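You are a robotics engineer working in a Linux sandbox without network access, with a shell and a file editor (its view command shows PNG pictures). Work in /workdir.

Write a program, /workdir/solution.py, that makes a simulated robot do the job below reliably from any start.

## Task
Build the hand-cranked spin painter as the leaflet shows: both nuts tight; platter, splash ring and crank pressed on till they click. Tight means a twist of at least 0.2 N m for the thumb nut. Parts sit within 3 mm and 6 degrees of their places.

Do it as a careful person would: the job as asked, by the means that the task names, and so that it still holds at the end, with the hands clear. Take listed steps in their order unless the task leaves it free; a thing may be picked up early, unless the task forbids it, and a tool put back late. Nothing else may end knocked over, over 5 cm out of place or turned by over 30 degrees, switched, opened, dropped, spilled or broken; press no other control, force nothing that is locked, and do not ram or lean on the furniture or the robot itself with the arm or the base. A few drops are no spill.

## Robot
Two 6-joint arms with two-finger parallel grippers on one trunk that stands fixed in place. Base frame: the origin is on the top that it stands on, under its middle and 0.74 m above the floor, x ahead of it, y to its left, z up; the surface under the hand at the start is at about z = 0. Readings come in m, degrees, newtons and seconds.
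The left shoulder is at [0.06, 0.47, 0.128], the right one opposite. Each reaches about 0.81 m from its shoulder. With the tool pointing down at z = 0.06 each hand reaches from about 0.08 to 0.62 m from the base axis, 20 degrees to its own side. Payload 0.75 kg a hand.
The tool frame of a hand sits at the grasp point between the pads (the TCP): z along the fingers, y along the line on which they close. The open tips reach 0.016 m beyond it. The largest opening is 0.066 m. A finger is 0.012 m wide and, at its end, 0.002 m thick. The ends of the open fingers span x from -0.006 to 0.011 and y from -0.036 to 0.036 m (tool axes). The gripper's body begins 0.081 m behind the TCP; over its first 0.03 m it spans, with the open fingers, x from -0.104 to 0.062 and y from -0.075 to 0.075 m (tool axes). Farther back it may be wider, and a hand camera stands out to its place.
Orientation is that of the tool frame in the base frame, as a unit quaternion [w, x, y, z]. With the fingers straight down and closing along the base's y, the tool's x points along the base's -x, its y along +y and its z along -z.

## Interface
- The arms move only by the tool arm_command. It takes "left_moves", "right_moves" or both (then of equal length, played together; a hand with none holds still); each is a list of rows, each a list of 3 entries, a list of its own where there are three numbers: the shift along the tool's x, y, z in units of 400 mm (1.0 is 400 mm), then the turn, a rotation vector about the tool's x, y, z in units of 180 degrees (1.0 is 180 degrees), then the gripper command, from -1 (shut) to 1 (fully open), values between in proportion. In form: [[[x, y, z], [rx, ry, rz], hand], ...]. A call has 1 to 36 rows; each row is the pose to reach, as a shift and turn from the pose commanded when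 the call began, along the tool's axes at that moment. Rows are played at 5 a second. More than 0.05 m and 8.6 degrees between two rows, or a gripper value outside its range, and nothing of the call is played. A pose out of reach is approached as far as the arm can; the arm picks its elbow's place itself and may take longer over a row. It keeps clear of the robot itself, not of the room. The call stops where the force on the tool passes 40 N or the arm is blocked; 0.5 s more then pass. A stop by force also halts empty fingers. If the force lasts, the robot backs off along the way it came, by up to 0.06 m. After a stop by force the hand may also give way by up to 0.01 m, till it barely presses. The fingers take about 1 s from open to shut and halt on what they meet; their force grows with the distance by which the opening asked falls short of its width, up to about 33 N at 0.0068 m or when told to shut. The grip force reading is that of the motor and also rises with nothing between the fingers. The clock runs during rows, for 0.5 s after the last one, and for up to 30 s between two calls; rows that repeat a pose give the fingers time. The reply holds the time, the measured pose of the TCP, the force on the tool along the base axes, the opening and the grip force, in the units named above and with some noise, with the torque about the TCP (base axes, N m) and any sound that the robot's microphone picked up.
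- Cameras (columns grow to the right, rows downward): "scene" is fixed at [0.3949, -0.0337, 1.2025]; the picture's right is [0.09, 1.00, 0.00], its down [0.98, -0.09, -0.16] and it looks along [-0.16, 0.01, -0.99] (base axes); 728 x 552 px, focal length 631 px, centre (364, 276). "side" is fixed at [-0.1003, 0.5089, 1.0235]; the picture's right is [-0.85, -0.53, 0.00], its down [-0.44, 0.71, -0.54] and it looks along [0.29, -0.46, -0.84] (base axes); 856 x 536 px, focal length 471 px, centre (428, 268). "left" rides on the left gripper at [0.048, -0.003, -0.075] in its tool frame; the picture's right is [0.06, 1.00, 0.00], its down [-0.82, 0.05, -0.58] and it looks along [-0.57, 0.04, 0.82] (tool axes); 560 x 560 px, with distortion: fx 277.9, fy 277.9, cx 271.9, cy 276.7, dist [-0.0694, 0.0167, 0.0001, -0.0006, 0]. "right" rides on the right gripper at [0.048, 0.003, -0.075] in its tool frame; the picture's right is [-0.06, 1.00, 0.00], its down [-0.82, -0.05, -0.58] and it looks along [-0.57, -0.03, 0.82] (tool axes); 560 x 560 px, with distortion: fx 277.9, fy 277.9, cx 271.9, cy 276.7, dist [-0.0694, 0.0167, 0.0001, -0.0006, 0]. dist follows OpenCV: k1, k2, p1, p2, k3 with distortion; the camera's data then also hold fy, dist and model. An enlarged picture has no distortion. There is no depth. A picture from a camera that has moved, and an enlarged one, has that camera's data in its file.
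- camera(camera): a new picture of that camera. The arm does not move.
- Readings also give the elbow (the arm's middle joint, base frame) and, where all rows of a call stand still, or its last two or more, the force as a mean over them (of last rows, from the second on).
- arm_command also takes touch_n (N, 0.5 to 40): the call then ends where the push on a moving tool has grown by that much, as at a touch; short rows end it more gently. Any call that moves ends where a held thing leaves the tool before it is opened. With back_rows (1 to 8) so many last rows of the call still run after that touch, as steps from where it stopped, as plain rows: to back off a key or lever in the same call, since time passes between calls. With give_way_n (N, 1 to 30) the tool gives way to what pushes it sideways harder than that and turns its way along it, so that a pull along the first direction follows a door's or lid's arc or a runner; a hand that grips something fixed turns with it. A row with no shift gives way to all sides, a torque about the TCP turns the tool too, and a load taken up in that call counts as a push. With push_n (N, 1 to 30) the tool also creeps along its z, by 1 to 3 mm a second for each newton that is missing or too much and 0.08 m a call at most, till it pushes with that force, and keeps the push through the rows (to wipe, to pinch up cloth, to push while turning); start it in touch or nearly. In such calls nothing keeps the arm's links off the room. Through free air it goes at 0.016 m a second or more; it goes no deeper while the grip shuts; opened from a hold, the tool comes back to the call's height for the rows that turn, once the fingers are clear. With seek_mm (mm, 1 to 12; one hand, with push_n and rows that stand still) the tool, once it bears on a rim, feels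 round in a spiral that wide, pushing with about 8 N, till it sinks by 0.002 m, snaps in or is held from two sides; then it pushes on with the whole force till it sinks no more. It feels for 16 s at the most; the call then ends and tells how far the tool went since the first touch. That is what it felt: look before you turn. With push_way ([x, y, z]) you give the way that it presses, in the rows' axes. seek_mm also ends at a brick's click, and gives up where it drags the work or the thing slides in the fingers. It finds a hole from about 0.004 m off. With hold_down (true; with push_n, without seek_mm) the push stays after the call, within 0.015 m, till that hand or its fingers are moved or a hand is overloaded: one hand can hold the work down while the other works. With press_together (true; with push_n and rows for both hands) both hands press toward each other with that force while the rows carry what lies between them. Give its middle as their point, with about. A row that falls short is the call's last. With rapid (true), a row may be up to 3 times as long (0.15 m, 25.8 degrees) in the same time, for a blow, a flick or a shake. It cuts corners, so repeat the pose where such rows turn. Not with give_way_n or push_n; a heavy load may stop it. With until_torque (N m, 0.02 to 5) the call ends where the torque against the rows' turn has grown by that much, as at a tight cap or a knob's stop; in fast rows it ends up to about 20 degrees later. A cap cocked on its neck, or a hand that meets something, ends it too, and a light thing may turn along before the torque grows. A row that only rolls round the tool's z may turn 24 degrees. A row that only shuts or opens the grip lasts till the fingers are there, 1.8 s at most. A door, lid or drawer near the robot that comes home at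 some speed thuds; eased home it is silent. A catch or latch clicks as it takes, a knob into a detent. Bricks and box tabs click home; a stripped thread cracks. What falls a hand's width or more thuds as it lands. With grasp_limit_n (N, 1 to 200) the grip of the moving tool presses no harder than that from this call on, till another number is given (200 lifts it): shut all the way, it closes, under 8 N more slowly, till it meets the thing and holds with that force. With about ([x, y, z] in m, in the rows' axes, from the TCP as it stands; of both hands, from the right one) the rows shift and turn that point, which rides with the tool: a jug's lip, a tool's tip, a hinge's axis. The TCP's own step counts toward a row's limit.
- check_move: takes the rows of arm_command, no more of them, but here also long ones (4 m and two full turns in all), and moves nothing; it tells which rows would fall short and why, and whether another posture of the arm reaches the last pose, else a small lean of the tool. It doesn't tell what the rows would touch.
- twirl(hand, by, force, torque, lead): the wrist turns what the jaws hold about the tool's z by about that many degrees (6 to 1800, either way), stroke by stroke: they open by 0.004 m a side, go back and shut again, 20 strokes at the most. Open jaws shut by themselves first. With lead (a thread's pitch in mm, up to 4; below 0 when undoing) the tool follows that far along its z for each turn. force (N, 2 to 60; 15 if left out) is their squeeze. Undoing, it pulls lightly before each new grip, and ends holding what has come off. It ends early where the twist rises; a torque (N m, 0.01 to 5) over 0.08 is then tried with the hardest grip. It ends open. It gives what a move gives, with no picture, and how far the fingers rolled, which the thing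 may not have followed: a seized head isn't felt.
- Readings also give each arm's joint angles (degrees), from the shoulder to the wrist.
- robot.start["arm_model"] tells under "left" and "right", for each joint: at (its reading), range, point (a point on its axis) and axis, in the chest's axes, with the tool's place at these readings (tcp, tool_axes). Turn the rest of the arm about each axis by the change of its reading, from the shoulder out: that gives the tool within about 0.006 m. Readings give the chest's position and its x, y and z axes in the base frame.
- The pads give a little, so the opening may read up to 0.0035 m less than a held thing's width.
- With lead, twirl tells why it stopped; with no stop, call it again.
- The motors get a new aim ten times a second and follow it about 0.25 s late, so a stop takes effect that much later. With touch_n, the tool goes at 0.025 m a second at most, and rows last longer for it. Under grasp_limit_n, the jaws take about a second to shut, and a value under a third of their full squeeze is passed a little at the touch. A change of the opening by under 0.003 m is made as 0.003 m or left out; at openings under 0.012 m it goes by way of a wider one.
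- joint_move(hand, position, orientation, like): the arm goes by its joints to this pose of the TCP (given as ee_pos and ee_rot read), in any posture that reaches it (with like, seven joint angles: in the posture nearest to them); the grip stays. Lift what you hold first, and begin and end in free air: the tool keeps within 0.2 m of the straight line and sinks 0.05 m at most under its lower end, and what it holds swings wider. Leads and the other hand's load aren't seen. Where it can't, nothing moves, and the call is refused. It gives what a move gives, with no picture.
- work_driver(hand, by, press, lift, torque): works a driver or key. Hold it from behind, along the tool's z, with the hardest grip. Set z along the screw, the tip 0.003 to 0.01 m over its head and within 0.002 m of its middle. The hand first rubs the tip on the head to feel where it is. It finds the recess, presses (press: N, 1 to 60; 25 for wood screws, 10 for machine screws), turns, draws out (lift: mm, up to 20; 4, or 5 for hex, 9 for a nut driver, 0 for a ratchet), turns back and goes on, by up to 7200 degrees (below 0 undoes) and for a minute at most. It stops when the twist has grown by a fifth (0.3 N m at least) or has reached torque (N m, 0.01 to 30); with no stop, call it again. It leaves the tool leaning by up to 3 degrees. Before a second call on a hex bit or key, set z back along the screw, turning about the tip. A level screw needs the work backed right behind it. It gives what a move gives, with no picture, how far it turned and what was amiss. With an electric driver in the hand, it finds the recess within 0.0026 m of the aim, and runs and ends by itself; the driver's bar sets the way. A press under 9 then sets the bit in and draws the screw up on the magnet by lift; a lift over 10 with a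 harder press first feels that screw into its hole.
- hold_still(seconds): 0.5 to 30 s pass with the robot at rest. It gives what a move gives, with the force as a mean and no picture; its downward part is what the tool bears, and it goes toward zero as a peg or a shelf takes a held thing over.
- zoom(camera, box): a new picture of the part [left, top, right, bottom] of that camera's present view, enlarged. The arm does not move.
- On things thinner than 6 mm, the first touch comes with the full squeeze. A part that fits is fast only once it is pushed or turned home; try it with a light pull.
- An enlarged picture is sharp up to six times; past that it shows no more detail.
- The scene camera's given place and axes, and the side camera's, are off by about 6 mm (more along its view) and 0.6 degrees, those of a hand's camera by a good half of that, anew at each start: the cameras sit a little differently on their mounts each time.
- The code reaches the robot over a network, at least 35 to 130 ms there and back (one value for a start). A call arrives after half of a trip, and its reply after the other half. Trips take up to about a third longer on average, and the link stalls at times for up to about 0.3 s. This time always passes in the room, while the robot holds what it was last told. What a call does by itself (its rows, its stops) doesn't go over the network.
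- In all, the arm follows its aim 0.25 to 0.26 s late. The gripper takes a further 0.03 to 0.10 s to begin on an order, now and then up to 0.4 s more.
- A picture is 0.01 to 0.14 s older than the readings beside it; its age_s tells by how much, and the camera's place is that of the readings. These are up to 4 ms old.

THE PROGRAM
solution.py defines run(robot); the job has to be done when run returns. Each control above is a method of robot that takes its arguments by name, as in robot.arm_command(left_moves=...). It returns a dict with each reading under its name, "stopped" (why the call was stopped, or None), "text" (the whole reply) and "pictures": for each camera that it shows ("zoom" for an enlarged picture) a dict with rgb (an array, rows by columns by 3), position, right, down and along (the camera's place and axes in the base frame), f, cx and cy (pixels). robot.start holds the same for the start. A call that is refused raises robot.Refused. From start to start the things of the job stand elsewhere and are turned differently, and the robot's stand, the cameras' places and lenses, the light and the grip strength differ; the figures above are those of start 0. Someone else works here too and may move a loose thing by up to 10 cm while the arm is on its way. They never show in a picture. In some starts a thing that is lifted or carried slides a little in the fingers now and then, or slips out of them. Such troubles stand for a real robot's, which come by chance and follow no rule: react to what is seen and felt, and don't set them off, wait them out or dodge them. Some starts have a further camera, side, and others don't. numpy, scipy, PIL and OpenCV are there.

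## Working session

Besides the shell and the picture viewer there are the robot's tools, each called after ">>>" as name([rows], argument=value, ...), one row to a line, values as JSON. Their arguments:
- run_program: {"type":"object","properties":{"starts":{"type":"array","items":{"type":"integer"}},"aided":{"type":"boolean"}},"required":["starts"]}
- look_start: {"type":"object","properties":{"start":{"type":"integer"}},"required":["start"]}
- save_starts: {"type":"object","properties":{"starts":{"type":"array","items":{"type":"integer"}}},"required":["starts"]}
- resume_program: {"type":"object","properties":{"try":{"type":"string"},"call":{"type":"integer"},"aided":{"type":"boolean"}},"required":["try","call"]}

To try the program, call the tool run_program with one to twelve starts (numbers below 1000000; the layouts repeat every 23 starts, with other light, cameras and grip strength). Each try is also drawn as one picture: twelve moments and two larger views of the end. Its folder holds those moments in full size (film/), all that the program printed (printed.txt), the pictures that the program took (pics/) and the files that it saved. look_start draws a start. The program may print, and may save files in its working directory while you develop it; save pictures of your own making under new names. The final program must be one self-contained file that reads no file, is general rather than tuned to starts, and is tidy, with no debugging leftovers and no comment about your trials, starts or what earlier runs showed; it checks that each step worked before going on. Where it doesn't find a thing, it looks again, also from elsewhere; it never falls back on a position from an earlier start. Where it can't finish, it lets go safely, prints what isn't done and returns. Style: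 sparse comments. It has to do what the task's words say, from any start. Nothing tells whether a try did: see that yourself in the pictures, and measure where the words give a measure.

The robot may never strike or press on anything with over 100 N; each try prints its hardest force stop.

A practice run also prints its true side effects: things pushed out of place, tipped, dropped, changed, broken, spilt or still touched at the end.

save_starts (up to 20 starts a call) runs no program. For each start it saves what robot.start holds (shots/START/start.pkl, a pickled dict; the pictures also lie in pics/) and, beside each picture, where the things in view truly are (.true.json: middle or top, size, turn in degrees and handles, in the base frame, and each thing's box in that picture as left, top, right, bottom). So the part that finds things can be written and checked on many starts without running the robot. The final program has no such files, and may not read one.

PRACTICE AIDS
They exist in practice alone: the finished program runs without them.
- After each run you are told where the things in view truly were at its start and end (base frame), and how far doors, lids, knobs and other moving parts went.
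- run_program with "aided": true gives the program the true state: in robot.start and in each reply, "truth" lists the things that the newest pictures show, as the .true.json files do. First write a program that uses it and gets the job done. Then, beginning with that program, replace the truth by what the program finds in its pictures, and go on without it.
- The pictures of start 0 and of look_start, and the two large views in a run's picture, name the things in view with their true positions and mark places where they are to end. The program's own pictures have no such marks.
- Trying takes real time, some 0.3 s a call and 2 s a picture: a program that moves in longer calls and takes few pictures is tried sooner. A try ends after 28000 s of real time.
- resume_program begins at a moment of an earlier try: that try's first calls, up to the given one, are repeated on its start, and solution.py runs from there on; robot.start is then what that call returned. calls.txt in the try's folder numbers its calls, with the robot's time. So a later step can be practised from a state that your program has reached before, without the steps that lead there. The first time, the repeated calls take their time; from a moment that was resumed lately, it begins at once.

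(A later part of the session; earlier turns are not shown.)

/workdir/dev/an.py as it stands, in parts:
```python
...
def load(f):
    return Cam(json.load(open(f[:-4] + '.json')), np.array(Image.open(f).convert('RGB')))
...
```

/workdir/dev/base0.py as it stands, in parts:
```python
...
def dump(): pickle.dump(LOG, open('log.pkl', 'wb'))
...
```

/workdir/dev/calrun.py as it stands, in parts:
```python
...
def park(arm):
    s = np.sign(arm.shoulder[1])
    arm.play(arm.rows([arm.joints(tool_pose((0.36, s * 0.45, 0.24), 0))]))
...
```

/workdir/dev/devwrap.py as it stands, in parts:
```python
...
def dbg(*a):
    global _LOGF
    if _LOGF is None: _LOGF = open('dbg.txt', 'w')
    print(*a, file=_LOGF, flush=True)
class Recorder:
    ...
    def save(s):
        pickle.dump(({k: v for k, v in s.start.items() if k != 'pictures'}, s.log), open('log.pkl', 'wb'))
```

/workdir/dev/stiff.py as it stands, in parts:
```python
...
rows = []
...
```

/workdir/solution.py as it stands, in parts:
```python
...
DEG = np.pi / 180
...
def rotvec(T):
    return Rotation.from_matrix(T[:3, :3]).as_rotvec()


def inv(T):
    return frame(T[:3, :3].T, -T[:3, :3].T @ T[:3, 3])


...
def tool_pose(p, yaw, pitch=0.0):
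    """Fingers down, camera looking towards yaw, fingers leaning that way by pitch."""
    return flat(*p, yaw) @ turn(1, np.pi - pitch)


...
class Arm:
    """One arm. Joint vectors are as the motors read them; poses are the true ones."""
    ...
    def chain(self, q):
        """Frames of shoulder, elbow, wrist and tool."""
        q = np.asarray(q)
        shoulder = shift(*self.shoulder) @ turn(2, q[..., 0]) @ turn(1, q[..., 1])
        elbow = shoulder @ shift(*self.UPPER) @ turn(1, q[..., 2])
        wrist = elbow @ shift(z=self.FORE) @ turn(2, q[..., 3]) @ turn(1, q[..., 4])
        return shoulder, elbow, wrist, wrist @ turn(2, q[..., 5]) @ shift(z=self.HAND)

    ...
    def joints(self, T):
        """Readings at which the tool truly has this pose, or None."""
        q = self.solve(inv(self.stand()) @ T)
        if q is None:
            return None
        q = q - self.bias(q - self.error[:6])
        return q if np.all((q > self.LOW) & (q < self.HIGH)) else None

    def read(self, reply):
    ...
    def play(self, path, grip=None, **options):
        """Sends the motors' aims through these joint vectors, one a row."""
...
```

```bash
cd /workdir; cat src/b_arm.py src/c_calib.py src/d_fit.py
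```

```text
# ---------------------------------------------------------------- arms

PINCH = shift(3.5 * MM, 0, 16.5 * MM)
FINGER = [Convex([(-2, -0.5, 18), (10, -0.5, 19), (-2, 2.5, 17), (10, 2.5, 18),
                  (-23, 7, -55), (28, 7, -55), (-23, 33, -55), (28, 33, -55)]),
          Convex(list(itertools.product((-23, 34), (6, 45), (-90, -50))))]


def fingers(width):
    """Both fingers, in the tool's frame."""
    one = placed(FINGER, shift(y=width / 2))
    return one + placed(one, np.diag([1.0, -1.0, 1.0, 1.0]))


class Arm:
    """One arm. Joint vectors are as the motors read them; poses are the true ones."""

    UPPER, FORE, HAND = np.array([0.0595, 0.0, 0.3]), 0.3, 0.1997
    OPEN = 0.066
    LOW = np.array([-170, -95, 8, -170, 15, -168]) * DEG
    HIGH = np.array([170, 66, 170, 170, 120, 168]) * DEG

    def __init__(self, robot, side):
        self.robot, self.side = robot, side
        model = robot.start["arm_model"][side]
        self.shoulder = np.round(np.add(model["point"][1], robot.start["chest position"]), 3)
        s = np.sign(model["axis"][0][2])
        self.signs = np.array([s, 1, 1, s, 1, s])
        self.error = np.zeros(20)
        self.read(robot.start)
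        self.aim, self.grip = self.q.copy(), 1.0
        self.mount = inv(self.chain(self.q)[-1]) @ Picture(robot.start["pictures"][side], side).given

    def chain(self, q):
        """Frames of shoulder, elbow, wrist and tool."""
        q = np.asarray(q)
        shoulder = shift(*self.shoulder) @ turn(2, q[..., 0]) @ turn(1, q[..., 1])
        elbow = shoulder @ shift(*self.UPPER) @ turn(1, q[..., 2])
        wrist = elbow @ shift(z=self.FORE) @ turn(2, q[..., 3]) @ turn(1, q[..., 4])
        return shoulder, elbow, wrist, wrist @ turn(2, q[..., 5]) @ shift(z=self.HAND)

    def solve(self, T):
        """Joints of the ideal arm for a pose, or None."""
        w = T[:3, 3] - self.HAND * T[:3, 2] - self.shoulder
        a, d = norm(self.UPPER), norm(w)
        if not 0.05 < d < a + self.FORE:
            return None
        bend = np.arctan2(self.UPPER[0], self.UPPER[2])
        q1 = np.arctan2(w[1], w[0])
        q2 = np.arccos(w[2] / d) - np.arccos((a * a + d * d - self.FORE ** 2) / (2 * a * d)) - bend
        q3 = np.arccos((d * d - a * a - self.FORE ** 2) / (2 * a * self.FORE)) + bend
        R = (turn(2, q1) @ turn(1, q2 + q3)).T @ T
        return np.array([q1, q2, q3, np.arctan2(R[1, 2], R[0, 2]),
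                         np.arccos(np.clip(R[2, 2], -1, 1)), np.arctan2(R[2, 1], -R[2, 0])])

    def bias(self, q, error=None):
        """What the joints truly stand at beyond their readings: offsets and sag."""
        e = self.error if error is None else error
        q = np.asarray(q)
        hand = np.sin(q[..., 1] + q[..., 2] + q[..., 4])
        fore = np.sin(q[..., 1] + q[..., 2]) + hand / 3
        upper = 1.5 * np.sin(q[..., 1] + 0.2) + fore
        zero = 0 * hand
        return e[:6] + np.stack([zero, e[12] * upper, e[13] * fore, zero, e[14] * hand, zero], -1)

    def stand(self, error=None):
        """How the arm's foot sits differently from its model."""
        e = self.error if error is None else error
        return shift(*self.shoulder) @ twist([*e[15:], 0]) @ shift(*-self.shoulder)

    def tool(self, q=None, error=None):
        q = self.q if q is None else q
        return self.stand(error) @ self.chain(q + self.bias(q, error))[-1]

    def camera(self, q=None, error=None):
        e = self.error if error is None else error
        return self.tool(q, e) @ twist(e[6:12]) @ self.mount

    def joints(self, T):
        """Readings at which the tool truly has this pose, or None."""
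        q = self.solve(inv(self.stand()) @ T)
        if q is None:
            return None
        q = q - self.bias(q - self.error[:6])
        return q if np.all((q > self.LOW) & (q < self.HIGH)) else None

    def read(self, reply):
        self.reply = reply
        w, x, y, z = reply[self.side + "_ee_rot"]
        T = frame(Rotation.from_quat([x, y, z, w]).as_matrix(), reply[self.side + "_ee_pos"])
        q = np.delete(reply[self.side + "_joint angles"], 2) * self.signs * DEG
        F = self.chain(q + np.r_[np.zeros((1, 6)), 1e-5 * np.eye(6)])[-1]
        J = (F[1:, :3, 3] - F[0, :3, 3]).T / 1e-5
        # The place is read more finely than the angles, so it corrects them.
        self.q = q + J.T @ np.linalg.solve(J @ J.T + 0.01 * np.eye(3), T[:3, 3] - F[0, :3, 3])
        self.width = reply[self.side + "_grip_width"]
        self.force = np.array(reply.get(self.side + "_mean force", reply[self.side + "_force"]))
        return reply

    def play(self, path, grip=None, **options):
        """Sends the motors' aims through these joint vectors, one a row."""
        grips = np.broadcast_to(self.grip if grip is None else grip, len(path))
        for k in range(0, len(path), 36):
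            back = inv(self.chain(self.aim)[-1])
            rows = [[(D[:3, 3] / 0.4).tolist(), (rotvec(D) / np.pi).tolist(), float(g)]
                    for D, g in zip(back @ self.chain(path[k:k + 36])[-1], grips[k:k + 36])]
            reply = self.read(self.robot.arm_command(**{self.side + "_moves": rows}, **options))
            self.aim, self.grip = np.array(path[k:k + 36][-1]), rows[-1][2]
            if reply["stopped"]:
                self.aim = self.q.copy()
                break
        return reply

    def rows(self, waypoints, step=0.035, angle=7.5 * DEG):
        """Joint vectors from the present aim through the waypoints, a row apart."""
        path, last = [], self.aim
        for q in waypoints:
            F = self.chain(np.linspace(last, q, 9))[-1]
            metres = 8 * norm(np.diff(F[:, :3, 3], axis=0)).max()
            turned = 8 * max(norm(rotvec(inv(a) @ b)) for a, b in zip(F, F[1:]))
            n = int(np.ceil(max(metres / step, turned / angle, 1e-6)))
            path += list(np.linspace(last, q, n + 1)[1:])
            last = q
        return path

    def look(self, box=None):
        if box is None:
            data = self.robot.camera(camera=self.side)["pictures"][self.side]
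        else:
            data = self.robot.zoom(camera=self.side, box=[int(b) for b in box])["pictures"]["zoom"]
        picture = Picture(data, self.side)
        picture.joints = self.solve(picture.given @ inv(self.mount))
        picture.fingers = placed(fingers(self.width), inv(twist(self.error[6:12]) @ self.mount))
        picture.T = self.camera(picture.joints)
        return picture


# ---------------------------------------------------------------- calibration

def landmarks(picture):
    """Marks on the table top, found in a view straightened onto it."""
    cell = 0.7 * MM
    reach = 1.6 * picture.eye[2] if picture.joints is not None else 3.0
    border = picture.ground(np.array(list(itertools.product((0, 0.5, 1), repeat=2))) * picture.size)
    low = np.maximum(np.maximum(border.min(0), picture.eye - reach)[:2], (-0.15, -0.7))
    high = np.minimum(np.minimum(border.max(0), picture.eye + reach)[:2], (0.7, 0.7))
    if np.any(high - low < 0.03):
        return None
    grid = np.stack(np.meshgrid(*map(np.arange, low, high, (cell, cell)), [0.0], indexing="ij"), -1)[:, :, 0]
    uv = picture.project(grid)
    image = cv2.GaussianBlur(sample(picture.rgb, uv), (0, 0), 1.0).astype(np.float32) + 8
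    usable = picture.inside(uv) & (image.max(2) > 75) & (norm((grid - picture.eye)[..., :2]) < reach)
    if usable.sum() < 1000:
        return None
    hue = np.diff(np.log(image), axis=2)
    grey = np.clip(250 * norm((hue - np.median(hue[usable], 0)) * (1.5, 1)), 0, 255).astype(np.uint8)
    mask = cv2.erode(usable.astype(np.uint8), np.ones((11, 11)))
    keys, looks = cv2.SIFT_create(700, contrastThreshold=0.015, enable_precise_upscale=True).detectAndCompute(grey, mask)
    if len(keys) < 10:
        return None
    places = low + cell * np.array([k.pt[::-1] for k in keys])
    return places, looks, picture.rays(picture.project(np.c_[places, np.zeros(len(places))]))


def shared_marks(a, b):
    pairs = np.array([(m.queryIdx, m.trainIdx) for m, n in cv2.BFMatcher().knnMatch(a[1], b[1], k=2)
                      if m.distance < 0.8 * n.distance], int).reshape(-1, 2)
    pairs = pairs[norm(a[0][pairs[:, 0]] - b[0][pairs[:, 1]]) < 0.08]
    if len(pairs) < 10:
        return None
    H, good = cv2.findHomography(a[0][pairs[:, 0]] / MM, b[0][pairs[:, 1]] / MM, cv2.RANSAC, 0.8)
    if H is None or good.sum() < 10:
        return None
    pairs = pairs[good.ravel() > 0]
    pairs = pairs[::1 + len(pairs) // 40]
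    return a[2][pairs[:, 0]], b[2][pairs[:, 1]]


class Calibration:
    """Joint offsets and camera poses that make all views of the table agree."""

    ARM = np.r_[[3 * DEG] * 6, [3 * MM] * 3, [0.4 * DEG] * 3, [0.1 * DEG] * 3, 7 * MM, 7 * MM, 3 * MM, [0.5 * DEG] * 2]
    FIXED = np.r_[[6 * MM] * 3, [0.6 * DEG] * 3]

    def __init__(self, arms, fixed):
        self.arms = arms
        self.spread = np.concatenate([self.ARM] * len(arms) + [self.FIXED] * len(fixed))
        ends = np.cumsum([0] + [len(self.ARM)] * len(arms) + [len(self.FIXED)] * len(fixed))
        self.slots = dict(zip([*arms, *fixed], map(slice, ends, ends[1:])))
        self.values = np.zeros(len(self.spread))
        self.views, self.links = [], []

    def pose(self, picture, values=None):
        own = (self.values if values is None else values)[self.slots[picture.source]]
        if picture.source in self.arms:
            return self.arms[picture.source].camera(picture.joints, own)
        return picture.given @ twist(own)

    def add(self, picture):
        marks = landmarks(picture)
        if marks is None:
            return
        for k, (other, theirs) in enumerate(self.views):
            if picture.source in self.arms or other.source != picture.source:
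                shared = shared_marks(marks, theirs)
                if shared:
                    self.links.append((len(self.views), k, *shared))
        self.views.append((picture, marks))

    def gaps(self, values):
        poses = [self.pose(picture, values) for picture, _ in self.views]
        return np.concatenate([on_plane(poses[i], a) - on_plane(poses[j], b)
                               for i, j, a, b in self.links])[:, :2].ravel() / (0.5 * MM)

    def solve(self):
        """Returns, for each arm, how many of its views agree with another one."""
        if not self.links:
            return dict.fromkeys(self.arms, 0)
        x = self.values / self.spread
        for scale in (40, 20, 10, 5, 2.5, 1.5, 1, 1, 1):
            r = self.gaps(x * self.spread)
            J = np.array([self.gaps((x + d) * self.spread) - r for d in 1e-4 * np.eye(len(x))]) / 1e-4
            weighted = J / (1 + (r / scale) ** 2)
            x -= np.linalg.solve(weighted @ J.T + np.eye(len(x)), weighted @ r + x)
        self.values = x * self.spread
        for side, arm in self.arms.items():
            arm.error = self.values[self.slots[side]]
        for picture, _ in self.views:
            picture.T = self.pose(picture)
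        pieces = np.split(np.abs(self.gaps(self.values)), np.cumsum([2 * len(a) for _, _, a, _ in self.links]))
        agreed = {k for link, r in zip(self.links, pieces) if np.median(r) < 1.5 for k in link[:2]}
        return {side: sum(self.views[k][0].source == side for k in agreed) for side in self.arms}



# ---------------------------------------------------------------- fitting shapes to pictures

def outline(solids, picture, others=()):
    """The pieces of edge that a picture shows, with their pixels and normals there."""
    pieces = np.concatenate([solid.edges(picture.eye) for solid in solids])
    pieces = pieces[in_sight(picture, pieces.mean(1), [*solids, *others, *picture.blinds])]
    ends = picture.project(pieces)
    return pieces.mean(1), unit(ends[:, 1] - ends[:, 0])[:, ::-1] * (1, -1)


def nudge(pivot, step):
    return pivot @ twist(step) @ inv(pivot)


def pixel_shifts(picture, points, pivot, spread):
    uv = picture.project(points)
    return uv, np.array([picture.project(apply(nudge(pivot, row), points)) - uv
                         for row in np.diag(1e-3 * spread)]) * 1e3


def contrast(across, along):
    return np.maximum(across - along, 0) / (across + along + 0.07 ** 2)


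def search(solids, T, picture, pivot, spread, others=()):
    """Tries a grid of small moves about the pivot. Returns the best pose, its score and the grid's steps."""
    points, normals = outline(placed(solids, T), picture, others)
    if len(points) < 10:
        return T, 0.0, spread
    every = 1 + len(points) // 160
    uv, shifts = pixel_shifts(picture, points[::every], pivot, spread)
    reach, cell = norm(shifts).mean(1), 1.0
    while np.prod(2 * np.floor(reach / cell) + 1) > 2500:
        cell *= 1.15
    counts = np.floor(reach / cell)
    grid = np.stack(np.meshgrid(*[np.arange(-n, n + 1) / max(n, 1) for n in counts]), -1).reshape(-1, 6)
    room = np.abs(shifts).sum(0) + 4 * cell
    low = np.maximum((uv - room).min(0), 0).astype(int)
    crop = picture.tones[low[1]:int((uv + room)[:, 1].max()), low[0]:int((uv + room)[:, 0].max())]
    crop = cv2.resize(crop, None, fx=1 / cell, fy=1 / cell, interpolation=cv2.INTER_AREA)
    gx, gy = cv2.Sobel(crop, -1, 1, 0, scale=0.25), cv2.Sobel(crop, -1, 0, 1, scale=0.25)
    xx, xy, yy = (gx * gx).sum(2), (gx * gy).sum(2), (gy * gy).sum(2)
    angles = np.arange(8, dtype=np.float32)[:, None, None] * np.pi / 8
    across = (xx + yy + (xx - yy) * np.cos(2 * angles)) / 2 + xy * np.sin(2 * angles)
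    maps = contrast(across, xx + yy - across) * np.minimum(0.6 + across ** 2 / (across ** 2 + 0.002), 1.4)
    bins = np.round(np.arctan2(*normals[::every].T[::-1]) * 8 / np.pi).astype(int) % 8
    at = ((uv - low + 0.5 + np.tensordot(grid, shifts, 1)) / cell).astype(int)
    scores = maps[bins, at[..., 1].clip(0, len(xx) - 1), at[..., 0].clip(0, xx.shape[1] - 1)].mean(1)
    scores *= 1 - 0.04 * (grid ** 2).sum(1)
    return nudge(pivot, grid[scores.argmax()] * spread) @ T, scores.max(), spread / np.maximum(counts, 1)


def nearest_edges(picture, uv, normals, window):
    """How far along each normal the likeliest edge lies, and how clear it is."""
    steps = np.arange(-window - 1, window + 1.01, 0.25)
    spots = uv[:, None] + steps[:, None] * normals[:, None]
    a, b, c = (sample(picture.tones, spots + k * normals[:, None, ::-1] * (1, -1)) for k in (-1, 0, 1))
    across = norm((a + b + c)[:, 8:] - (a + b + c)[:, :-8]) ** 2 / 9
    peak = np.pad((across[:, 1:-1] >= across[:, 2:]) & (across[:, 1:-1] >= across[:, :-2]), ((0, 0), (1, 1)))
    clear = peak * contrast(across, norm(a - c)[:, 4:-4] ** 2) * np.exp(-(steps[4:-4] / window) ** 2)
    return steps[4:-4][clear.argmax(1)], clear.max(1)


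def refine(solids, T, pictures, pivot, spread, others=(), windows=(4, 3, 2, 2)):
    """Draws the shape's edges onto the pictures'. Returns the pose and the share of edges that were met."""
    x, start = np.zeros(6), T
    for window in windows:
        rows = []
        for picture in pictures:
            points, normals = outline(placed(solids, T), picture, others)
            if len(points) >= 10:
                uv, shifts = pixel_shifts(picture, points, pivot, spread)
                rows.append(((shifts * normals).sum(2).T, *nearest_edges(picture, uv, normals, window)))
        if not rows:
            return start, 0.0
        J, gaps, clear = map(np.concatenate, zip(*rows))
        weighted = J.T * clear / (1 + (2.5 * gaps / window) ** 2) * min(1, 100 / len(gaps))
        x += np.linalg.solve(weighted @ J + 4 * np.eye(6), weighted @ gaps - 4 * x)
        T = nudge(pivot, x * spread) @ start
    return T, clear.mean()


def match(solids, T, picture, spread, pivot=None, others=()):
    """Finds a shape within `spread` (three shifts, three turns about the pivot) of a pose."""
    spread = np.array(spread, float)
    at = shift(*T[:3, 3]) if pivot is None else pivot
    found, _, steps = search(solids, T, picture, at, spread, others)
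    at = shift(*found[:3, 3]) if pivot is None else pivot
    found = search(solids, found, picture, at, np.minimum(2 * steps, spread), others)[0]
    return refine(solids, found, [picture], at, spread, others)
```

```bash
cd /workdir; cat src/e_kinds.py src/f_find.py
```

```text
# ---------------------------------------------------------------- the kit

SMALL, MEDIUM, LARGE, POST = -58.6, -13.5, 66.5, 145.0


def lying(height, slope=0.0, side=1):
    return shift(z=height * MM) @ turn(1, slope * DEG) @ turn(0, side * np.pi / 2)


def inverted(height):
    return shift(z=height * MM) @ turn(0, np.pi)


class Kind:
    """A sort of part: z up from its underside, x along it. It looks alike every `period` degrees."""

    def __init__(self, name, paint, solids, period=0, rests=(), coloured=None):
        self.name, self.paint, self.solids, self.period = name, paint, solids, period * DEG
        self.coloured = solids[:coloured]
        points = hull(self.coloured)
        self.coloured_hull = points[ConvexHull(points).vertices]
        self.rests = list(rests) or [np.eye(4)]
        points = hull(solids)
        self.height, self.radius = points[:, 2].max(), norm(points[:, :2]).max()


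def gear(count, *steps):
    heights = [10] + [top for _, top in steps]
    return [Round(1.25 * count + 2.3, 0, 10, count=count)] + [
        Round(radius, low, top, bevel=1) for (radius, top), low in zip(steps, heights)]


BASE = Kind("base", "brown", [Block((-165, -62.3, 0), (165, 62.3, 16))]
            + [Round(3, 16, 46, bevel=1, x=x) for x in (SMALL, MEDIUM, LARGE)]
            + [Round(4, 16, 76, bevel=1, x=x) for x in (-POST, POST)], 360, coloured=1)
COLLAR = Kind("axle collar", "white", [Round(10, 0, 8, bore=3.35)])
SMALL_GEAR = Kind("small gear", "blue", gear(12, (9.95, 27), (5.95, 50.5), (4, 60)), 30)
MEDIUM_GEAR = Kind("medium gear", "red", gear(24, (10, 26)), 15)
LARGE_GEAR = Kind("large gear", "yellow", gear(40, (12, 26), (7, 40), (4, 52)), 9)
SPACER = Kind("long spacer", "black", [Round(11, 0, 35, bore=4.45)])
BRIDGE = Kind("bridge plate", "white", [Block((-163, -24, 0), (163, 24, 8), [(-POST, 4.7), (POST, 4.7), (LARGE, 7.7)]),
                                        Round(12, 8, 17, bore=6.6, x=SMALL)], 360, [shift(z=12 * MM), np.eye(4)], 1)
WASHER = Kind("washer", "white", [Round(12, 0, 2, bore=4.35)], 0, [shift(z=13 * MM)])
NUT = Kind("thumb nut", "brass", [Round(13.25, 2.8, 13.2, bore=4.3)])
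TUB = Kind("splash tub", "pink", [Round(62, 0, 56, bore=58.85), Round(58.85, 0, 4, bore=15), Round(15.7, 4, 11, bore=12.55)])
PLATTER = Kind("platter", "black", [Round(39.8, 12, 16, bevel=1), Block((-17, -17, 16), (17, 17, 24)),
                                    Block((-15, -15, 24), (15, 15, 26))], 90)
CANVAS = Kind("small blank canvas", "cream", [Block((-24.9, -24.9, 0), (24.9, 24.9, 17.5))], 90)
RING = Kind("splash ring", "white", [Round(66.1, 0, 9, bore=46.2), Round(49.4, 9, 22, bore=46.2)])
CRANK = Kind("crank", "green", [Round(12, 0, 14, bore=4.15), Block((10, -6.8, 0), (46.3, 6.8, 6.3)),
                                Round(8, 6.3, 33, bevel=1.5, x=38)], 360,
             [lying(12, 6), lying(12, 6, -1), np.eye(4)], 2)
WASHER_REST = Kind("washer rest", "brown", [Block((-45, -16, 0), (45, 16, 5))]
                   + [Block((x - 5, -16, 5), (x + 5, 16, 13)) for x in (-26, 26)], 180)
KINDS = [WASHER_REST, BASE, COLLAR, SMALL_GEAR, MEDIUM_GEAR, LARGE_GEAR, SPACER, BRIDGE, WASHER, NUT, TUB, PLATTER, CANVAS, RING, CRANK]


# ---------------------------------------------------------------- finding parts

# Brightness, red over green and green over blue, as logarithms against the table: middle and tolerance.
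PAINTS = {
    "table": ((-0.1, 0.0, 0.0), (0.7, 0.1, 0.12)),
    "white": ((0.1, -0.15, -0.26), (0.7, 0.13, 0.15)),
    "cream": ((0.1, -0.13, -0.22), (0.7, 0.13, 0.13)),
    "black": ((-1.15, -0.11, -0.2), (0.8, 0.14, 0.17)),
    "brown": ((-0.65, 0.05, -0.13), (0.55, 0.13, 0.13)),
    "brass": ((-0.2, 0.03, 0.5), (0.9, 0.3, 0.36)),
    "yellow": ((-0.25, 0.0, 0.95), (0.8, 0.22, 0.5)),
    "red": ((-0.55, 0.72, -0.25), (0.8, 0.35, 0.25)),
    "blue": ((-0.75, -0.47, -0.57), (0.9, 0.28, 0.28)),
    "pink": ((-0.2, 0.33, -0.42), (0.8, 0.27, 0.22)),
    "green": ((-0.5, -0.48, 0.15), (0.8, 0.25, 0.28)),
}
WORK_AREA = np.array([[-0.14, -0.76], [0.74, 0.62]])


def table_tone(picture):
    spots = np.mgrid[0:0.5:0.01, -0.5:0.5:0.01, 0:1].reshape(3, -1).T
    tones = sample(picture.tones, picture.project(spots[in_sight(picture, spots, picture.blinds)]))
    return np.median(tones[(tones[:, 0] - tones[:, 2] > 0.15) & (tones[:, 1] > np.log(80))], 0)


def painted(picture, paint, points=None):
    """Where a picture has a paint's colour: at these points, or as a mask."""
    tones = picture.tones if points is None else sample(picture.tones, picture.project(points))
    middle, tolerance = np.float32(PAINTS[paint])
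    mix = np.float32([[1 / 3, 1, 0], [1 / 3, -1, 1], [1 / 3, 0, -1]])
    return ((((tones - picture.table) @ mix - middle) / tolerance) ** 2).sum(-1) < 1


def colour_share(kind, T, picture, others=()):
    points = np.concatenate([apply(T @ solid.at, solid.core) for solid in kind.coloured])
    seen = in_sight(picture, points, [*others, *picture.blinds])
    return painted(picture, kind.paint, points[seen]).mean() if seen.sum() > 3 else 0.0


def blobs(picture, paint):
    mask = cv2.morphologyEx(painted(picture, paint).astype(np.uint8), cv2.MORPH_OPEN, np.ones((2, 2), np.uint8))
    contours, nesting = cv2.findContours(mask, cv2.RETR_CCOMP, cv2.CHAIN_APPROX_SIMPLE)
    return [cv2.convexHull(c).astype(np.float32) for k, c in enumerate(contours)
            if nesting[0, k, 3] < 0 and cv2.contourArea(c) > 30]


def centroid(polygon):
    m = cv2.moments(polygon)
    return np.array([m["m10"], m["m01"]]) / max(m["m00"], 1e-9)


def guesses(kind, blob, picture):
    """Poses in which a part would look about like this patch of colour."""
    area, middle = cv2.contourArea(blob), centroid(blob)
    found = []
    for rest in kind.rests:
        points = apply(rest, kind.coloured_hull)
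        height = points[:, 2].mean()
        spot = picture.ground(middle, height)[0] * (1, 1, 0)
        if np.any(spot[:2] < WORK_AREA[0]) or np.any(spot[:2] > WORK_AREA[1]):
            continue
        span = kind.period if upright(rest) else 2 * np.pi
        trials = []
        for yaw in np.arange(0, span, 7.5 * DEG) if span > np.pi / 4 else [0.0]:
            T = shift(*spot) @ turn(2, yaw) @ shift(*-points.mean(0)[:2])
            shape = cv2.convexHull(picture.project(apply(T, points)).astype(np.float32))
            own, off = cv2.contourArea(shape), middle - centroid(shape)
            if not 0.15 < area / (own + 1) < 4:
                break
            both = cv2.intersectConvexConvex(shape + np.float32(off), blob)[0]
            T[:2, 3] += (spot - picture.ground(middle - off, height)[0])[:2]
            trials.append((both / (own + area - both), T @ rest))
        found += [trial for k, trial in enumerate(trials)
                  if trial[0] >= max(0.45, trials[k - 1][0], trials[(k + 1) % len(trials)][0])]
    found.sort(key=lambda trial: -trial[0])
    return [T for share, T in found[:6] if share > found[0][0] - 0.15]


def upright(T):
    return T[2, 2] > 0.97


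def judge(kind, T, picture, reach, others=()):
    """Fits a resting part near a pose. Returns the pose and a score from 0 to 1."""
    swing = min(kind.period / 2 if upright(T) else 1, 10 * DEG + 6 * DEG * (kind.radius < 0.1))
    T, edges = match(kind.solids, T, picture, [reach, reach, 0, 0, 0, swing], others=others)
    return T, edges * min(1.0, colour_share(kind, T, picture, others) / 0.7)


def sightings(picture, kinds):
    patches = {paint: blobs(picture, paint) for paint in {kind.paint for kind in kinds}}
    for kind in kinds:
        for blob in patches[kind.paint]:
            for guess in guesses(kind, blob, picture):
                whole = in_sight(picture, apply(guess, kind.coloured_hull), picture.blinds).mean()
                sharp = 2 * kind.radius * picture.f / norm(guess[:3, 3] - picture.eye)
                if whole > 0.7 and sharp > 13:
                    T, score = judge(kind, guess, picture, 4 * MM + 0.12 * kind.radius)
                    if score > 0.3:
                        yield kind, T, score * min(1.0, sharp / 30)


def alike(kind, a, b):
    turned = wrap(yaw_of(a) - yaw_of(b), kind.period) if kind.period > np.pi / 4 else 0
    return norm(a[:3, 3] - b[:3, 3]) < 7 * MM and a[:3, 2] @ b[:3, 2] > 0.9 and abs(turned) < 20 * DEG


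def ranked(seen):
    """The sightings, best first, each scored together with those that agree with it."""
    scored = []
    for kind, T, score in seen:
        support = sorted((s for other, U, s in seen if other is kind and alike(kind, T, U)), reverse=True)
        scored.append((kind, T, score + 0.25 * sum(support[1:4])))
    return sorted(scored, key=lambda sighting: -sighting[2])


def find_leaflet(pictures):
    """The foot of the leaflet: the pose that has paper on its sheet and bare table round its foot."""
    sheet = apply(turn(1, 30 * DEG), np.mgrid[0:1, -0.2:0.201:0.05, 0.01:0.2:0.06].reshape(3, -1).T)
    bare = np.r_[np.mgrid[-0.012:0, -0.2:0.201:0.04, 0:1].reshape(3, -1).T,
                 np.mgrid[-0.02:0.03:0.01, -0.222:0.23:0.444, 0:1].reshape(3, -1).T]
    places = np.mgrid[0.38:0.66:0.008, -0.32:0.25:0.008, 0:1].reshape(3, -1).T
    best = (-np.inf, None)
    masks = [[painted(picture, paint).astype(np.float32) for paint in ("table", "white")] for picture in pictures]
    for yaw in np.arange(-12, 13, 3) * DEG:
        score = np.zeros(len(places))
        for picture, (table, white) in zip(pictures, masks):
            for points, mask in ((sheet, white - 2 * table), (bare, table - 2 * white)):
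                uv = picture.project(places[:, None] + apply(turn(2, yaw), points))
                score += (sample(mask, uv) * picture.inside(uv)).mean(1)
        if score.max() > best[0]:
            best = score.max(), flat(*places[score.argmax()], yaw)
    return best[1]
```

```bash
cd /workdir; cat dev/devwrap.py dev/calrun.py dev/lib.py dev/f2.py dev/mont.py dev/e7.py
```

```text
import pickle, time, sys, os
np.set_printoptions(precision=2, suppress=True, linewidth=220)
_LOGF = None
def dbg(*a):
    global _LOGF
    if _LOGF is None: _LOGF = open('dbg.txt', 'w')
    print(*a, file=_LOGF, flush=True)
class Recorder:
    def __init__(s, robot):
        s._r, s.start, s.Refused, s.log, s.n = robot, robot.start, robot.Refused, [], 0
        s.t = 0
    def __getattr__(s, name):
        def call(**kw):
            s.n += 1
            r = getattr(s._r, name)(**kw)
            s.t = r.get('time', s.t)
            s.log.append((name, kw, {k: v for k, v in r.items() if k not in ('pictures', 'truth')}))
            ex = [x for x in r['text'].split('\n') if not x.startswith(('left_', 'right_', 'chest', 'time', 'left joints', 'right joints', 'taken', 'hardest', 'stops so')) and 'of its own' not in x]
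            if ex: dbg(f'   [{s.n} {name}]', ' | '.join(ex)[:400])
            return r
        return call
    def save(s):
        pickle.dump(({k: v for k, v in s.start.items() if k != 'pictures'}, s.log), open('log.pkl', 'wb'))
VIEWS = [(0.30, 0.30, 0.15, 30, 0, 0), (0.30, 0.28, 0.13, 120, -10, 0), (0.19, 0.17, 0.14, 150, 0, 15), (0.15, 0.06, 0.14, 60, 20, 0),
         (0.17, 0.0, 0.13, 0, -10, -12), (0.28, 0.02, 0.14, 100, 0, 0), (0.22, 0.12, 0.2, 40, -20, 0), (0.32, 0.25, 0.14, -50, 5, 10)]
def park(arm):
    s = np.sign(arm.shoulder[1])
    arm.play(arm.rows([arm.joints(tool_pose((0.36, s * 0.45, 0.24), 0))]))
def calibrate(robot):
    arms = {s: Arm(robot, s) for s in ('left', 'right')}
    fixed = [c for c in ('scene', 'side') if c in robot.start['pictures']]
    cal = Calibration(arms, fixed)
    for arm in arms.values(): park(arm)
    for c in fixed:
        cal.add(Picture(robot.camera(camera=c)['pictures'][c], c))
    P = Picture(robot.start['pictures']['scene'], 'scene')
    for x, y in [(0.1, -0.2), (0.1, 0.2), (0.38, -0.25), (0.38, 0.25)]:
        uv = P.project(np.array([x, y, 0])); h = P.size / 6
        uv = np.clip(uv, h, P.size - h)
        cal.add(Picture(robot.zoom(camera='scene', box=[int(v) for v in (*(uv - h), *(uv + h))])['pictures']['zoom'], 'scene'))
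    for arm in arms.values():
        s = np.sign(arm.shoulder[1])
        for x, y, z, yaw, pitch, roll in VIEWS:
            q = arm.joints(tool_pose((x, s * y, z), -s * yaw * DEG, pitch * DEG) @ turn(0, s * roll * DEG))
            arm.play(arm.rows([q]) + [q, q]); cal.add(arm.look())
        park(arm)
    dbg(cal.solve(), np.median(np.abs(cal.gaps(cal.values))) * .5)
    return arms, cal
def view_pose(arm, target, yaw, pitch, dist):
    T = tool_pose((0, 0, 0), yaw, pitch)
    C = T @ twist(arm.error[6:12]) @ arm.mount
    return shift(*(np.array(target) - C[:3, 3] - dist * C[:3, 2])) @ T
def goto(arm, T, high=0.2):
    now = arm.tool(); qs = []
    for X in (frame(now[:3, :3], [*now[:2, 3], max(high, now[2, 3])]), frame(T[:3, :3], [*T[:2, 3], max(high, T[2, 3])]), T):
        q = arm.joints(X)
        if q is not None: qs.append(q)
    if q is None: return False
    arm.play(arm.rows(qs) + [q, q]); return True
def zoom_on(arm, target, radius):
    P = Picture(arm.robot.start['pictures'][arm.side], arm.side); P.T = arm.camera()
    uv = P.project(np.array(target)); h = max(47, P.f * radius / norm(np.array(target) - P.eye))
    uv = np.clip(uv, h, P.size - h)
    return arm.look((*(uv - h), *(uv + h)))
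def pack(p):
    return dict(p.__dict__)
import sys, glob, json, pickle, os
from PIL import Image
for _f in sorted(glob.glob('/workdir/src/*.py')): exec(compile(open(_f).read(), _f, 'exec'))
np.set_printoptions(precision=2, suppress=True, linewidth=220)
def loadpic(f, source=None):
    d = json.load(open(f[:-4] + '.json')); d['rgb'] = np.array(Image.open(f).convert('RGB')); return d
class FakeRobot:
    def __init__(s, run):
        s.start, s.log = pickle.load(open(run + '/log.pkl', 'rb'))
        s.start['pictures'] = {f.split('_')[-1][:-4]: loadpic(f) for f in glob.glob(run + '/pics/000_*.png')}
def picfiles(run):
    return [f for f in sorted(glob.glob(run + '/pics/*.png'), key=lambda f: int(f.split('/')[-1].split('_')[0])) if not f.split('/')[-1].startswith('000_')]
from mont import mont
def unpack(d):
    p = Picture.__new__(Picture); p.__dict__.update(d); return p
def loadviews(run):
    out, arms = pickle.load(open(run + '/views.pkl', 'rb'))
    return [(n, unpack(d)) for n, d in out], arms
def replay(run, n=None):
    """pictures of a run, in order, with joints"""
    rb = FakeRobot(run); arms = {s: Arm(rb, s) for s in ('left', 'right')}; fs = iter(picfiles(run)); out = []; last = rb.start
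    for i, (name, kw, r) in enumerate(rb.log):
        if name in ('camera', 'zoom'):
            p = Picture(loadpic(next(fs)), kw['camera']); p.call = i + 1
            if p.source in arms:
                a = arms[p.source]; p.joints = a.solve(p.given @ inv(a.mount)); p.fingers = placed(fingers(last[p.source + '_grip_width']), inv(a.mount))
            out.append(p)
            if n and len(out) >= n: break
        else: last = r
    return rb, arms, out
def overlay(p,solids,others=(),scale=1,col=(0,255,255),im=None):
    if im is None: im=cv2.resize(p.rgb,None,fx=scale,fy=scale,interpolation=cv2.INTER_CUBIC)
    pts,_=outline(list(solids),p,others)
    for u in p.project(pts): cv2.circle(im,tuple(np.round(((u+.5)*scale-.5)*16).astype(int)),13,col,-1,cv2.LINE_AA,4)
    return im
KN={k.name:k for k in KINDS}; KN['spinner base']=BASE
def truth_pose(t):
    return flat(t['centre'][0],t['centre'][1],t['foot_top_z'][0],t['yaw']*DEG)
from lib import *
import time
for run in sys.argv[1:]:
    s=int(run.split('start')[1])%23
    rb,arms,pics=replay(run); cal=Calibration(arms,['scene','side'])
    for p in pics: cal.add(p)
    cal.solve()
    tab={src:np.median([table_tone(p) for p in pics if p.source==src and (p.f<900)],0) for src in {p.source for p in pics}}
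    seen=[];t=time.time()
    for p in pics:
        p.table=tab[p.source]; seen+=list(sightings(p,KINDS))
    print(run,len(seen),'time',round(time.time()-t,1))
    truth=[t for t in json.load(open(f'../shots/{s}/pics/000_scene.true.json'))['things'] if t['name'] in KN]
    R=ranked(seen)
    for k in KINDS:
        shown=[];o=[]
        for kind,T,sc in R:
            if kind is k and not any(alike(k,T,U) for U in shown):
                shown.append(T); d=min([norm(T[:3,3]-truth_pose(t)[:3,3]) for t in truth if KN[t['name']] is k]+[9])
                o.append('%.2f'%sc+('(ok%.0f)'%(d/MM) if d<.005 else '(%.0f,%.0f,%.0f;%.0f)'%(*T[:3,3]/MM,yaw_of(T)/DEG)))
        print('  %-12s'%k.name[:12],*o[:5])
import sys
from PIL import Image, ImageDraw
def mont(files, out, cols=3, size=None, rot=0):
    ims=[Image.open(f).convert('RGB').rotate(rot) if isinstance(f,str) else Image.fromarray(f).rotate(rot) for f in files]
    if size: ims=[im.resize((size,int(size*im.height/im.width)),Image.LANCZOS) for im in ims]
    w=max(i.width for i in ims); h=max(i.height for i in ims)
    W=Image.new('RGB',(w*cols,h*((len(ims)+cols-1)//cols)))
    for k,im in enumerate(ims):
        if isinstance(files[k],str): ImageDraw.Draw(im).text((3,3),files[k].split('/')[-1],fill=(255,255,0))
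        W.paste(im,((k%cols)*w,(k//cols)*h))
    W.save(out)
if __name__=='__main__':
    mont(sys.argv[5:],sys.argv[1],int(sys.argv[2]),int(sys.argv[3]) or None,int(sys.argv[4]))
def run(robot):
    robot = Recorder(robot)
    arm = Arm(robot, 'right'); L = Arm(robot, 'left'); park(L)
    for p, yaw in (((0.25, -0.2, 0.16), 50), ((0.25, 0.05, 0.13), 20)):
        T = tool_pose(p, yaw * DEG); g = arm.joints(T)
        down = arm.joints(shift(z=-0.01) @ T) - g; s = np.where(down >= 0, 1, -1); s[[0, 3, 5]] = 1
        dbg('goal', g / DEG, 'down', down / DEG, s)
        arm.play(arm.rows([g])); dbg(' fast', (arm.q - g) / DEG)
        back = np.array([0.9, 2.0, 1.5, 1.2, 0.8, 1.2]) * DEG
        for n in (1, 1, 3, 3, 6, 6, 12, 12):
            arm.play([g - s * back] * 2 + list(np.linspace(g - s * back, g, n + 1)[1:])); dbg(' again', n, (arm.q - g) / DEG)
        last = arm.q.copy()
        for k in range(2):
            arm.play([arm.aim]); dbg(' still', (arm.q - last) / DEG); last = arm.q.copy()
        for k in range(7):
            arm.play([arm.aim + s * 0.06 * DEG]); dbg(' step', s * (arm.q - last) / DEG); last = arm.q.copy()
        for k in range(3):
            a = arm.aim.copy(); P0 = arm.tool()[:3, 3]
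            arm.play(list(np.linspace(a, a + down * .6, 5)[1:])); dbg(' down', (arm.q - last) / DEG, (arm.tool()[:3, 3] - P0) / MM); last = arm.q.copy()
    robot.save()
```

View /workdir/start0/pics/000_scene.png

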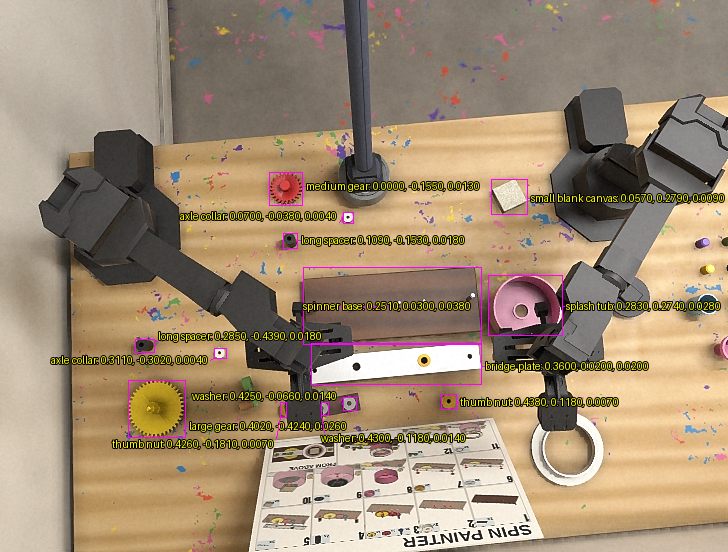

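View /workdir/start0/pics/000_side.png

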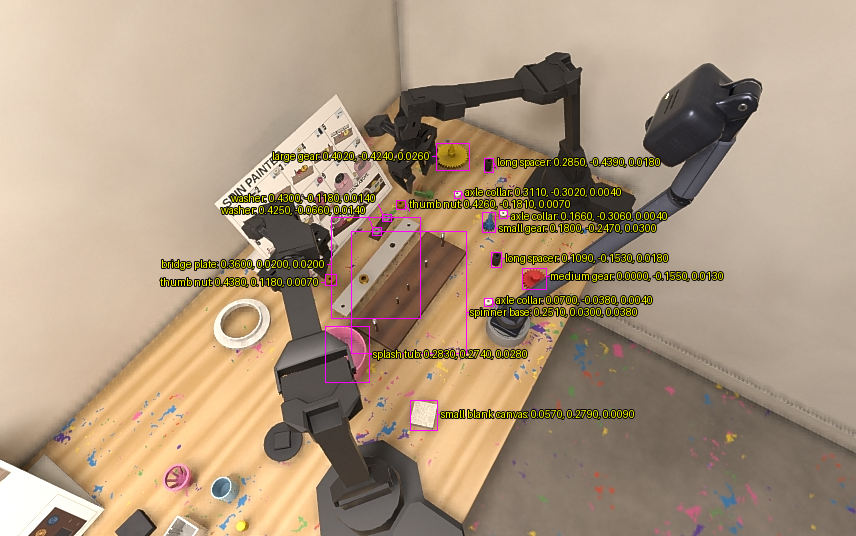

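```bash
cd /workdir; ls v runs shots/0 shots/0/pics; python3 -c "
import json
for s in range(12):
    d=json.load(open(f'shots/{s}/pics/000_scene.true.json'))
    print(s,' '.join('%s(%d,%d,%d)'%(t['name'].split()[0][:3]+t['name'].split()[-1][:2],t['centre'][0]*1000,t['centre'][1]*1000,t['yaw']) for t in d['things']))
"
```

```text
runs:
002_start0
003_start0
004_start0
005_start0
005_start23
006_start0
006_start1
006_start2
006_start7
007_start1
007_start4
008_start0
009_start1

shots/0:
pics
start.pkl

shots/0/pics:
000_left.json
000_left.png
000_left.true.json
000_right.json
000_right.png
000_right.true.json
000_scene.json
000_scene.png
000_scene.true.json
000_side.json
000_side.png
000_side.true.json

v:
a.png
b.png
m1.png
m2.png
m3.png
s0.png
s1.png
s2.png
z1.png
z2.png
z3.png
0 spiba(251,30,-91) axlco(311,-302,-151) axlco(70,-38,64) axlco(166,-306,166) large(402,-424,-46) medge(0,-155,2) smage(180,-247,178) bripl(360,20,-90) lonsp(109,-153,59) waswa(425,-66,-85) lonsp(285,-439,59) waswa(430,-118,-85) spltu(283,274,-90) smaca(57,279,-160) thunu(426,-181,162) thunu(438,118,62)
1 spiba(304,41,-91) axlco(163,-239,23) axlco(256,-245,-104) axlco(105,-321,96) large(373,-226,-90) medge(446,-415,97) smage(221,-163,21) bripl(411,12,-89) lonsp(126,-62,134) waswa(492,10,-86) lonsp(280,-475,134) waswa(496,-41,-86) spltu(272,311,-90) smaca(142,104,60) thunu(480,84,-100) thunu(162,36,-52)
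2 spiba(297,25,-89) axlco(209,-299,65) axlco(235,-372,-33) axlco(510,-325,-143) large(393,-219,-90) medge(341,-340,-40) smage(412,-427,-13) bripl(143,-71,87) lonsp(520,-242,147) waswa(479,-52,-103) lonsp(307,-221,155) waswa(467,-103,-103) spltu(77,198,11) smaca(533,376,131) thunu(215,276,-123) thunu(477,51,28)
3 spiba(286,-21,-86) axlco(95,-28,-151) axlco(48,-274,37) axlco(424,-422,44) large(464,-244,6) medge(203,-428,-153) smage(317,-322,-19) bripl(414,18,-94) lonsp(252,-271,84) waswa(503,-95,-101) lonsp(345,-252,57) waswa(493,-146,-101) spltu(249,232,-90) smaca(398,429,12) thunu(572,355,76) thunu(155,103,-72)
4 spiba(274,19,-88) axlco(198,-331,-39) axlco(176,-177,-29) axlco(133,-172,82) large(306,-239,-79) medge(350,-475,-99) smage(103,-2,-9) bripl(418,14,-89) lonsp(660,-281,45) waswa(489,-27,-97) lonsp(93,-119,-71) waswa(483,-79,-97) spltu(288,306,-83) smaca(459,420,-21) thunu(549,271,31) thunu(128,58,-80)
5 spiba(297,-89,-89) axlco(496,-288,1) axlco(370,-518,38) axlco(294,-480,55) large(573,-395,167) medge(433,-360,2) smage(222,-383,-179) bripl(425,-79,-90) lonsp(315,-303,-36) waswa(494,-172,-86) lonsp(169,-4,155) waswa(498,-224,-86) spltu(274,212,-77) smaca(60,97,172) thunu(487,-13,151) thunu(384,141,98)
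6 spiba(282,9,-92) axlco(39,-330,96) axlco(273,-247,27) axlco(521,-466,-157) large(587,-304,134) medge(404,-393,0) smage(178,-202,-93) bripl(418,33,-90) lonsp(318,-224,-164) waswa(488,-113,-79) lonsp(309,-298,-129) waswa(498,-164,-79) spltu(212,284,-107) smaca(343,493,-29) thunu(106,50,-9) thunu(500,121,31)
7 spiba(263,-184,-85) axlco(232,-571,21) axlco(277,-449,79) axlco(333,-544,-92) large(435,-447,144) medge(573,-440,-52) smage(326,-615,-58) bripl(421,-174,-92) lonsp(220,-489,67) waswa(487,-266,-91) lonsp(154,-264,117) waswa(486,-318,-91) spltu(223,90,176) smaca(155,341,76) thunu(481,-145,90) thunu(483,-196,-16)
8 spiba(301,-1,-88) axlco(182,-285,-173) axlco(199,-126,129) axlco(199,-64,72) large(443,-272,-89) medge(367,-404,62) smage(451,-440,66) bripl(410,20,-90) lonsp(114,-6,-1) waswa(491,-79,-99) lonsp(164,-375,156) waswa(482,-130,-99) spltu(105,175,-170) smaca(383,418,72) thunu(481,15,-50) thunu(576,314,-98)
9 spiba(298,-55,-93) axlco(96,-285,-24) axlco(432,-290,-60) axlco(296,-544,125) large(471,-404,-92) medge(61,-120,102) smage(373,-443,-154) bripl(414,-68,-90) lonsp(366,-322,143) waswa(474,-160,-89) lonsp(426,-545,-67) waswa(475,-212,-89) spltu(355,199,-3) smaca(322,342,-144) thunu(182,29,49) thunu(470,-2,-1)
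10 spiba(189,10,-92) axlco(358,42,95) axlco(-10,-311,-70) axlco(202,-273,-163) large(248,-419,-8) medge(429,-328,41) smage(380,-153,25) bripl(304,-7,-91) lonsp(170,-220,-68) waswa(386,-42,-88) lonsp(-61,-240,116) waswa(388,-94,-88) spltu(187,265,-87) smaca(275,446,-105) thunu(15,74,-95) thunu(383,158,-109)
11 spiba(293,2,-85) axlco(132,-23,-166) axlco(293,-450,138) axlco(424,-401,165) large(428,-276,176) medge(176,-250,-180) smage(659,-233,9) bripl(418,11,-90) lonsp(318,-377,42) waswa(481,-52,-84) lonsp(486,-476,106) waswa(486,-104,-84) spltu(217,290,-67) smaca(239,554,179) thunu(499,71,-55) thunu(525,399,-11)
```

```bash
cd /workdir; cat > dev/e8.py <<'E'
def run(robot):
    robot = Recorder(robot)
    arm = Arm(robot, 'right'); L = Arm(robot, 'left')
    def sync(a):
        T = a.chain(a.aim)[-1]; x, y, z, w = Rotation.from_matrix(T[:3, :3]).as_quat()
        r = a.read(robot.joint_move(hand=a.side, position=T[:3, 3].tolist(), orientation=[w, x, y, z]))
        dbg('sync', (a.aim - a.q) / DEG, r['time'])
    sync(arm); sync(L); park(L)
    for p, yaw in (((0.07, -0.04, 0.02), 90), ((0.07, -0.04, 0.02), 0), ((0.07, -0.04, 0.02), 180), ((0.06, -0.33, 0.02), 90), ((0.06, -0.33, 0.02), 0), ((0.06, -0.33, 0.02), -60),((0.3, 0.3, 0.02), 90), ((0.3, -0.3, 0.02), 90)):
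        D = inv(arm.chain(arm.aim)[-1]) @ tool_pose(p, yaw * DEG)
        r = robot.check_move(right_moves=[[(D[:3, 3] / 0.4).tolist(), (rotvec(D) / np.pi).tolist(), 1.0]])
        dbg(p, yaw, {k: v for k, v in r.items() if k not in ('pictures',)})
    rng = np.random.default_rng(1); rows = []
    for k in range(40):
        r_, a_ = rng.uniform(0.27, 0.57), rng.uniform(25, 70) * DEG
        q = arm.joints(tool_pose((0.06 + r_ * np.cos(a_) * 0.8, -0.47 + r_ * np.sin(a_), rng.uniform(0.15, 0.2)), rng.uniform(-20, 110) * DEG, rng.uniform(-10, 25) * DEG))
        if q is None: continue
        way = arm.aim.copy(); arm.play(arm.rows([q]) + [q]); rows.append((q, q - way, arm.aim - arm.q, arm.force))
    pickle.dump(rows, open('lag.pkl', 'wb'))
    robot.save()
E
cat src/*.py dev/devwrap.py dev/calrun.py dev/e8.py > solution.py; cat dev/stiff.py | head -30
```

```text
from an import *
rows = []
for run in ['../runs/004_start0', '../runs/005_start0']:
    L = pickle.load(open(run + '/log.pkl', 'rb')); K = Kin(pickle.load(open(run + '/start.pkl', 'rb')), 'right')
    prev = None
    for k, a, r in L:
        if k != 'go' or a[0] != 'right': continue
        p = np.array(r['right_ee_pos']); R = q2R(r['right_ee_rot']); q0 = np.array(r['right_joint angles'])[K6]
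        q = K.ik(p, R, q0); qc = K.ik(a[1], a[2], q)
        x, Q, P, A = K.fk(q, True); J = np.vstack([np.cross(A, x - P).T, A.T])
        tau = J.T @ np.r_[r['right_force'], r['right_ft_torque']]
        rows.append((q, q - qc, tau, x, q - (q if prev is None else prev), P)); prev = q
        if '005' in run and len(rows) < 96 + 18: print(q.round(0), 'mv', rows[-1][4].round(0), 'dq', (q - qc).round(2), 'tau', tau.round(2), 'r %.2f' % np.hypot(*(P[4] - P[1])[:2]), 'fk-read', (q - q0).round(2))
dq = np.array([r[1] for r in rows[:96]]); tau = np.array([r[2] for r in rows[:96]])
for j in range(6):
    c = np.polyfit(dq[:, j], tau[:, j], 1); print(j, 'Nm/deg', c.round(3), 'Nm/rad', c[0] * 57.3, np.corrcoef(dq[:, j], tau[:, j])[0, 1])
print(K.pts, K.ax, K.tcp)
x, Q, P, A = K.fk(np.zeros(6), True); print(x, Q, P, A, sep='\n')
K = Kin(pickle.load(open(run + '/start.pkl', 'rb')), 'left')
x, Q, P, A = K.fk(np.zeros(6), True); print(x, Q, P, A, sep='\n')
```

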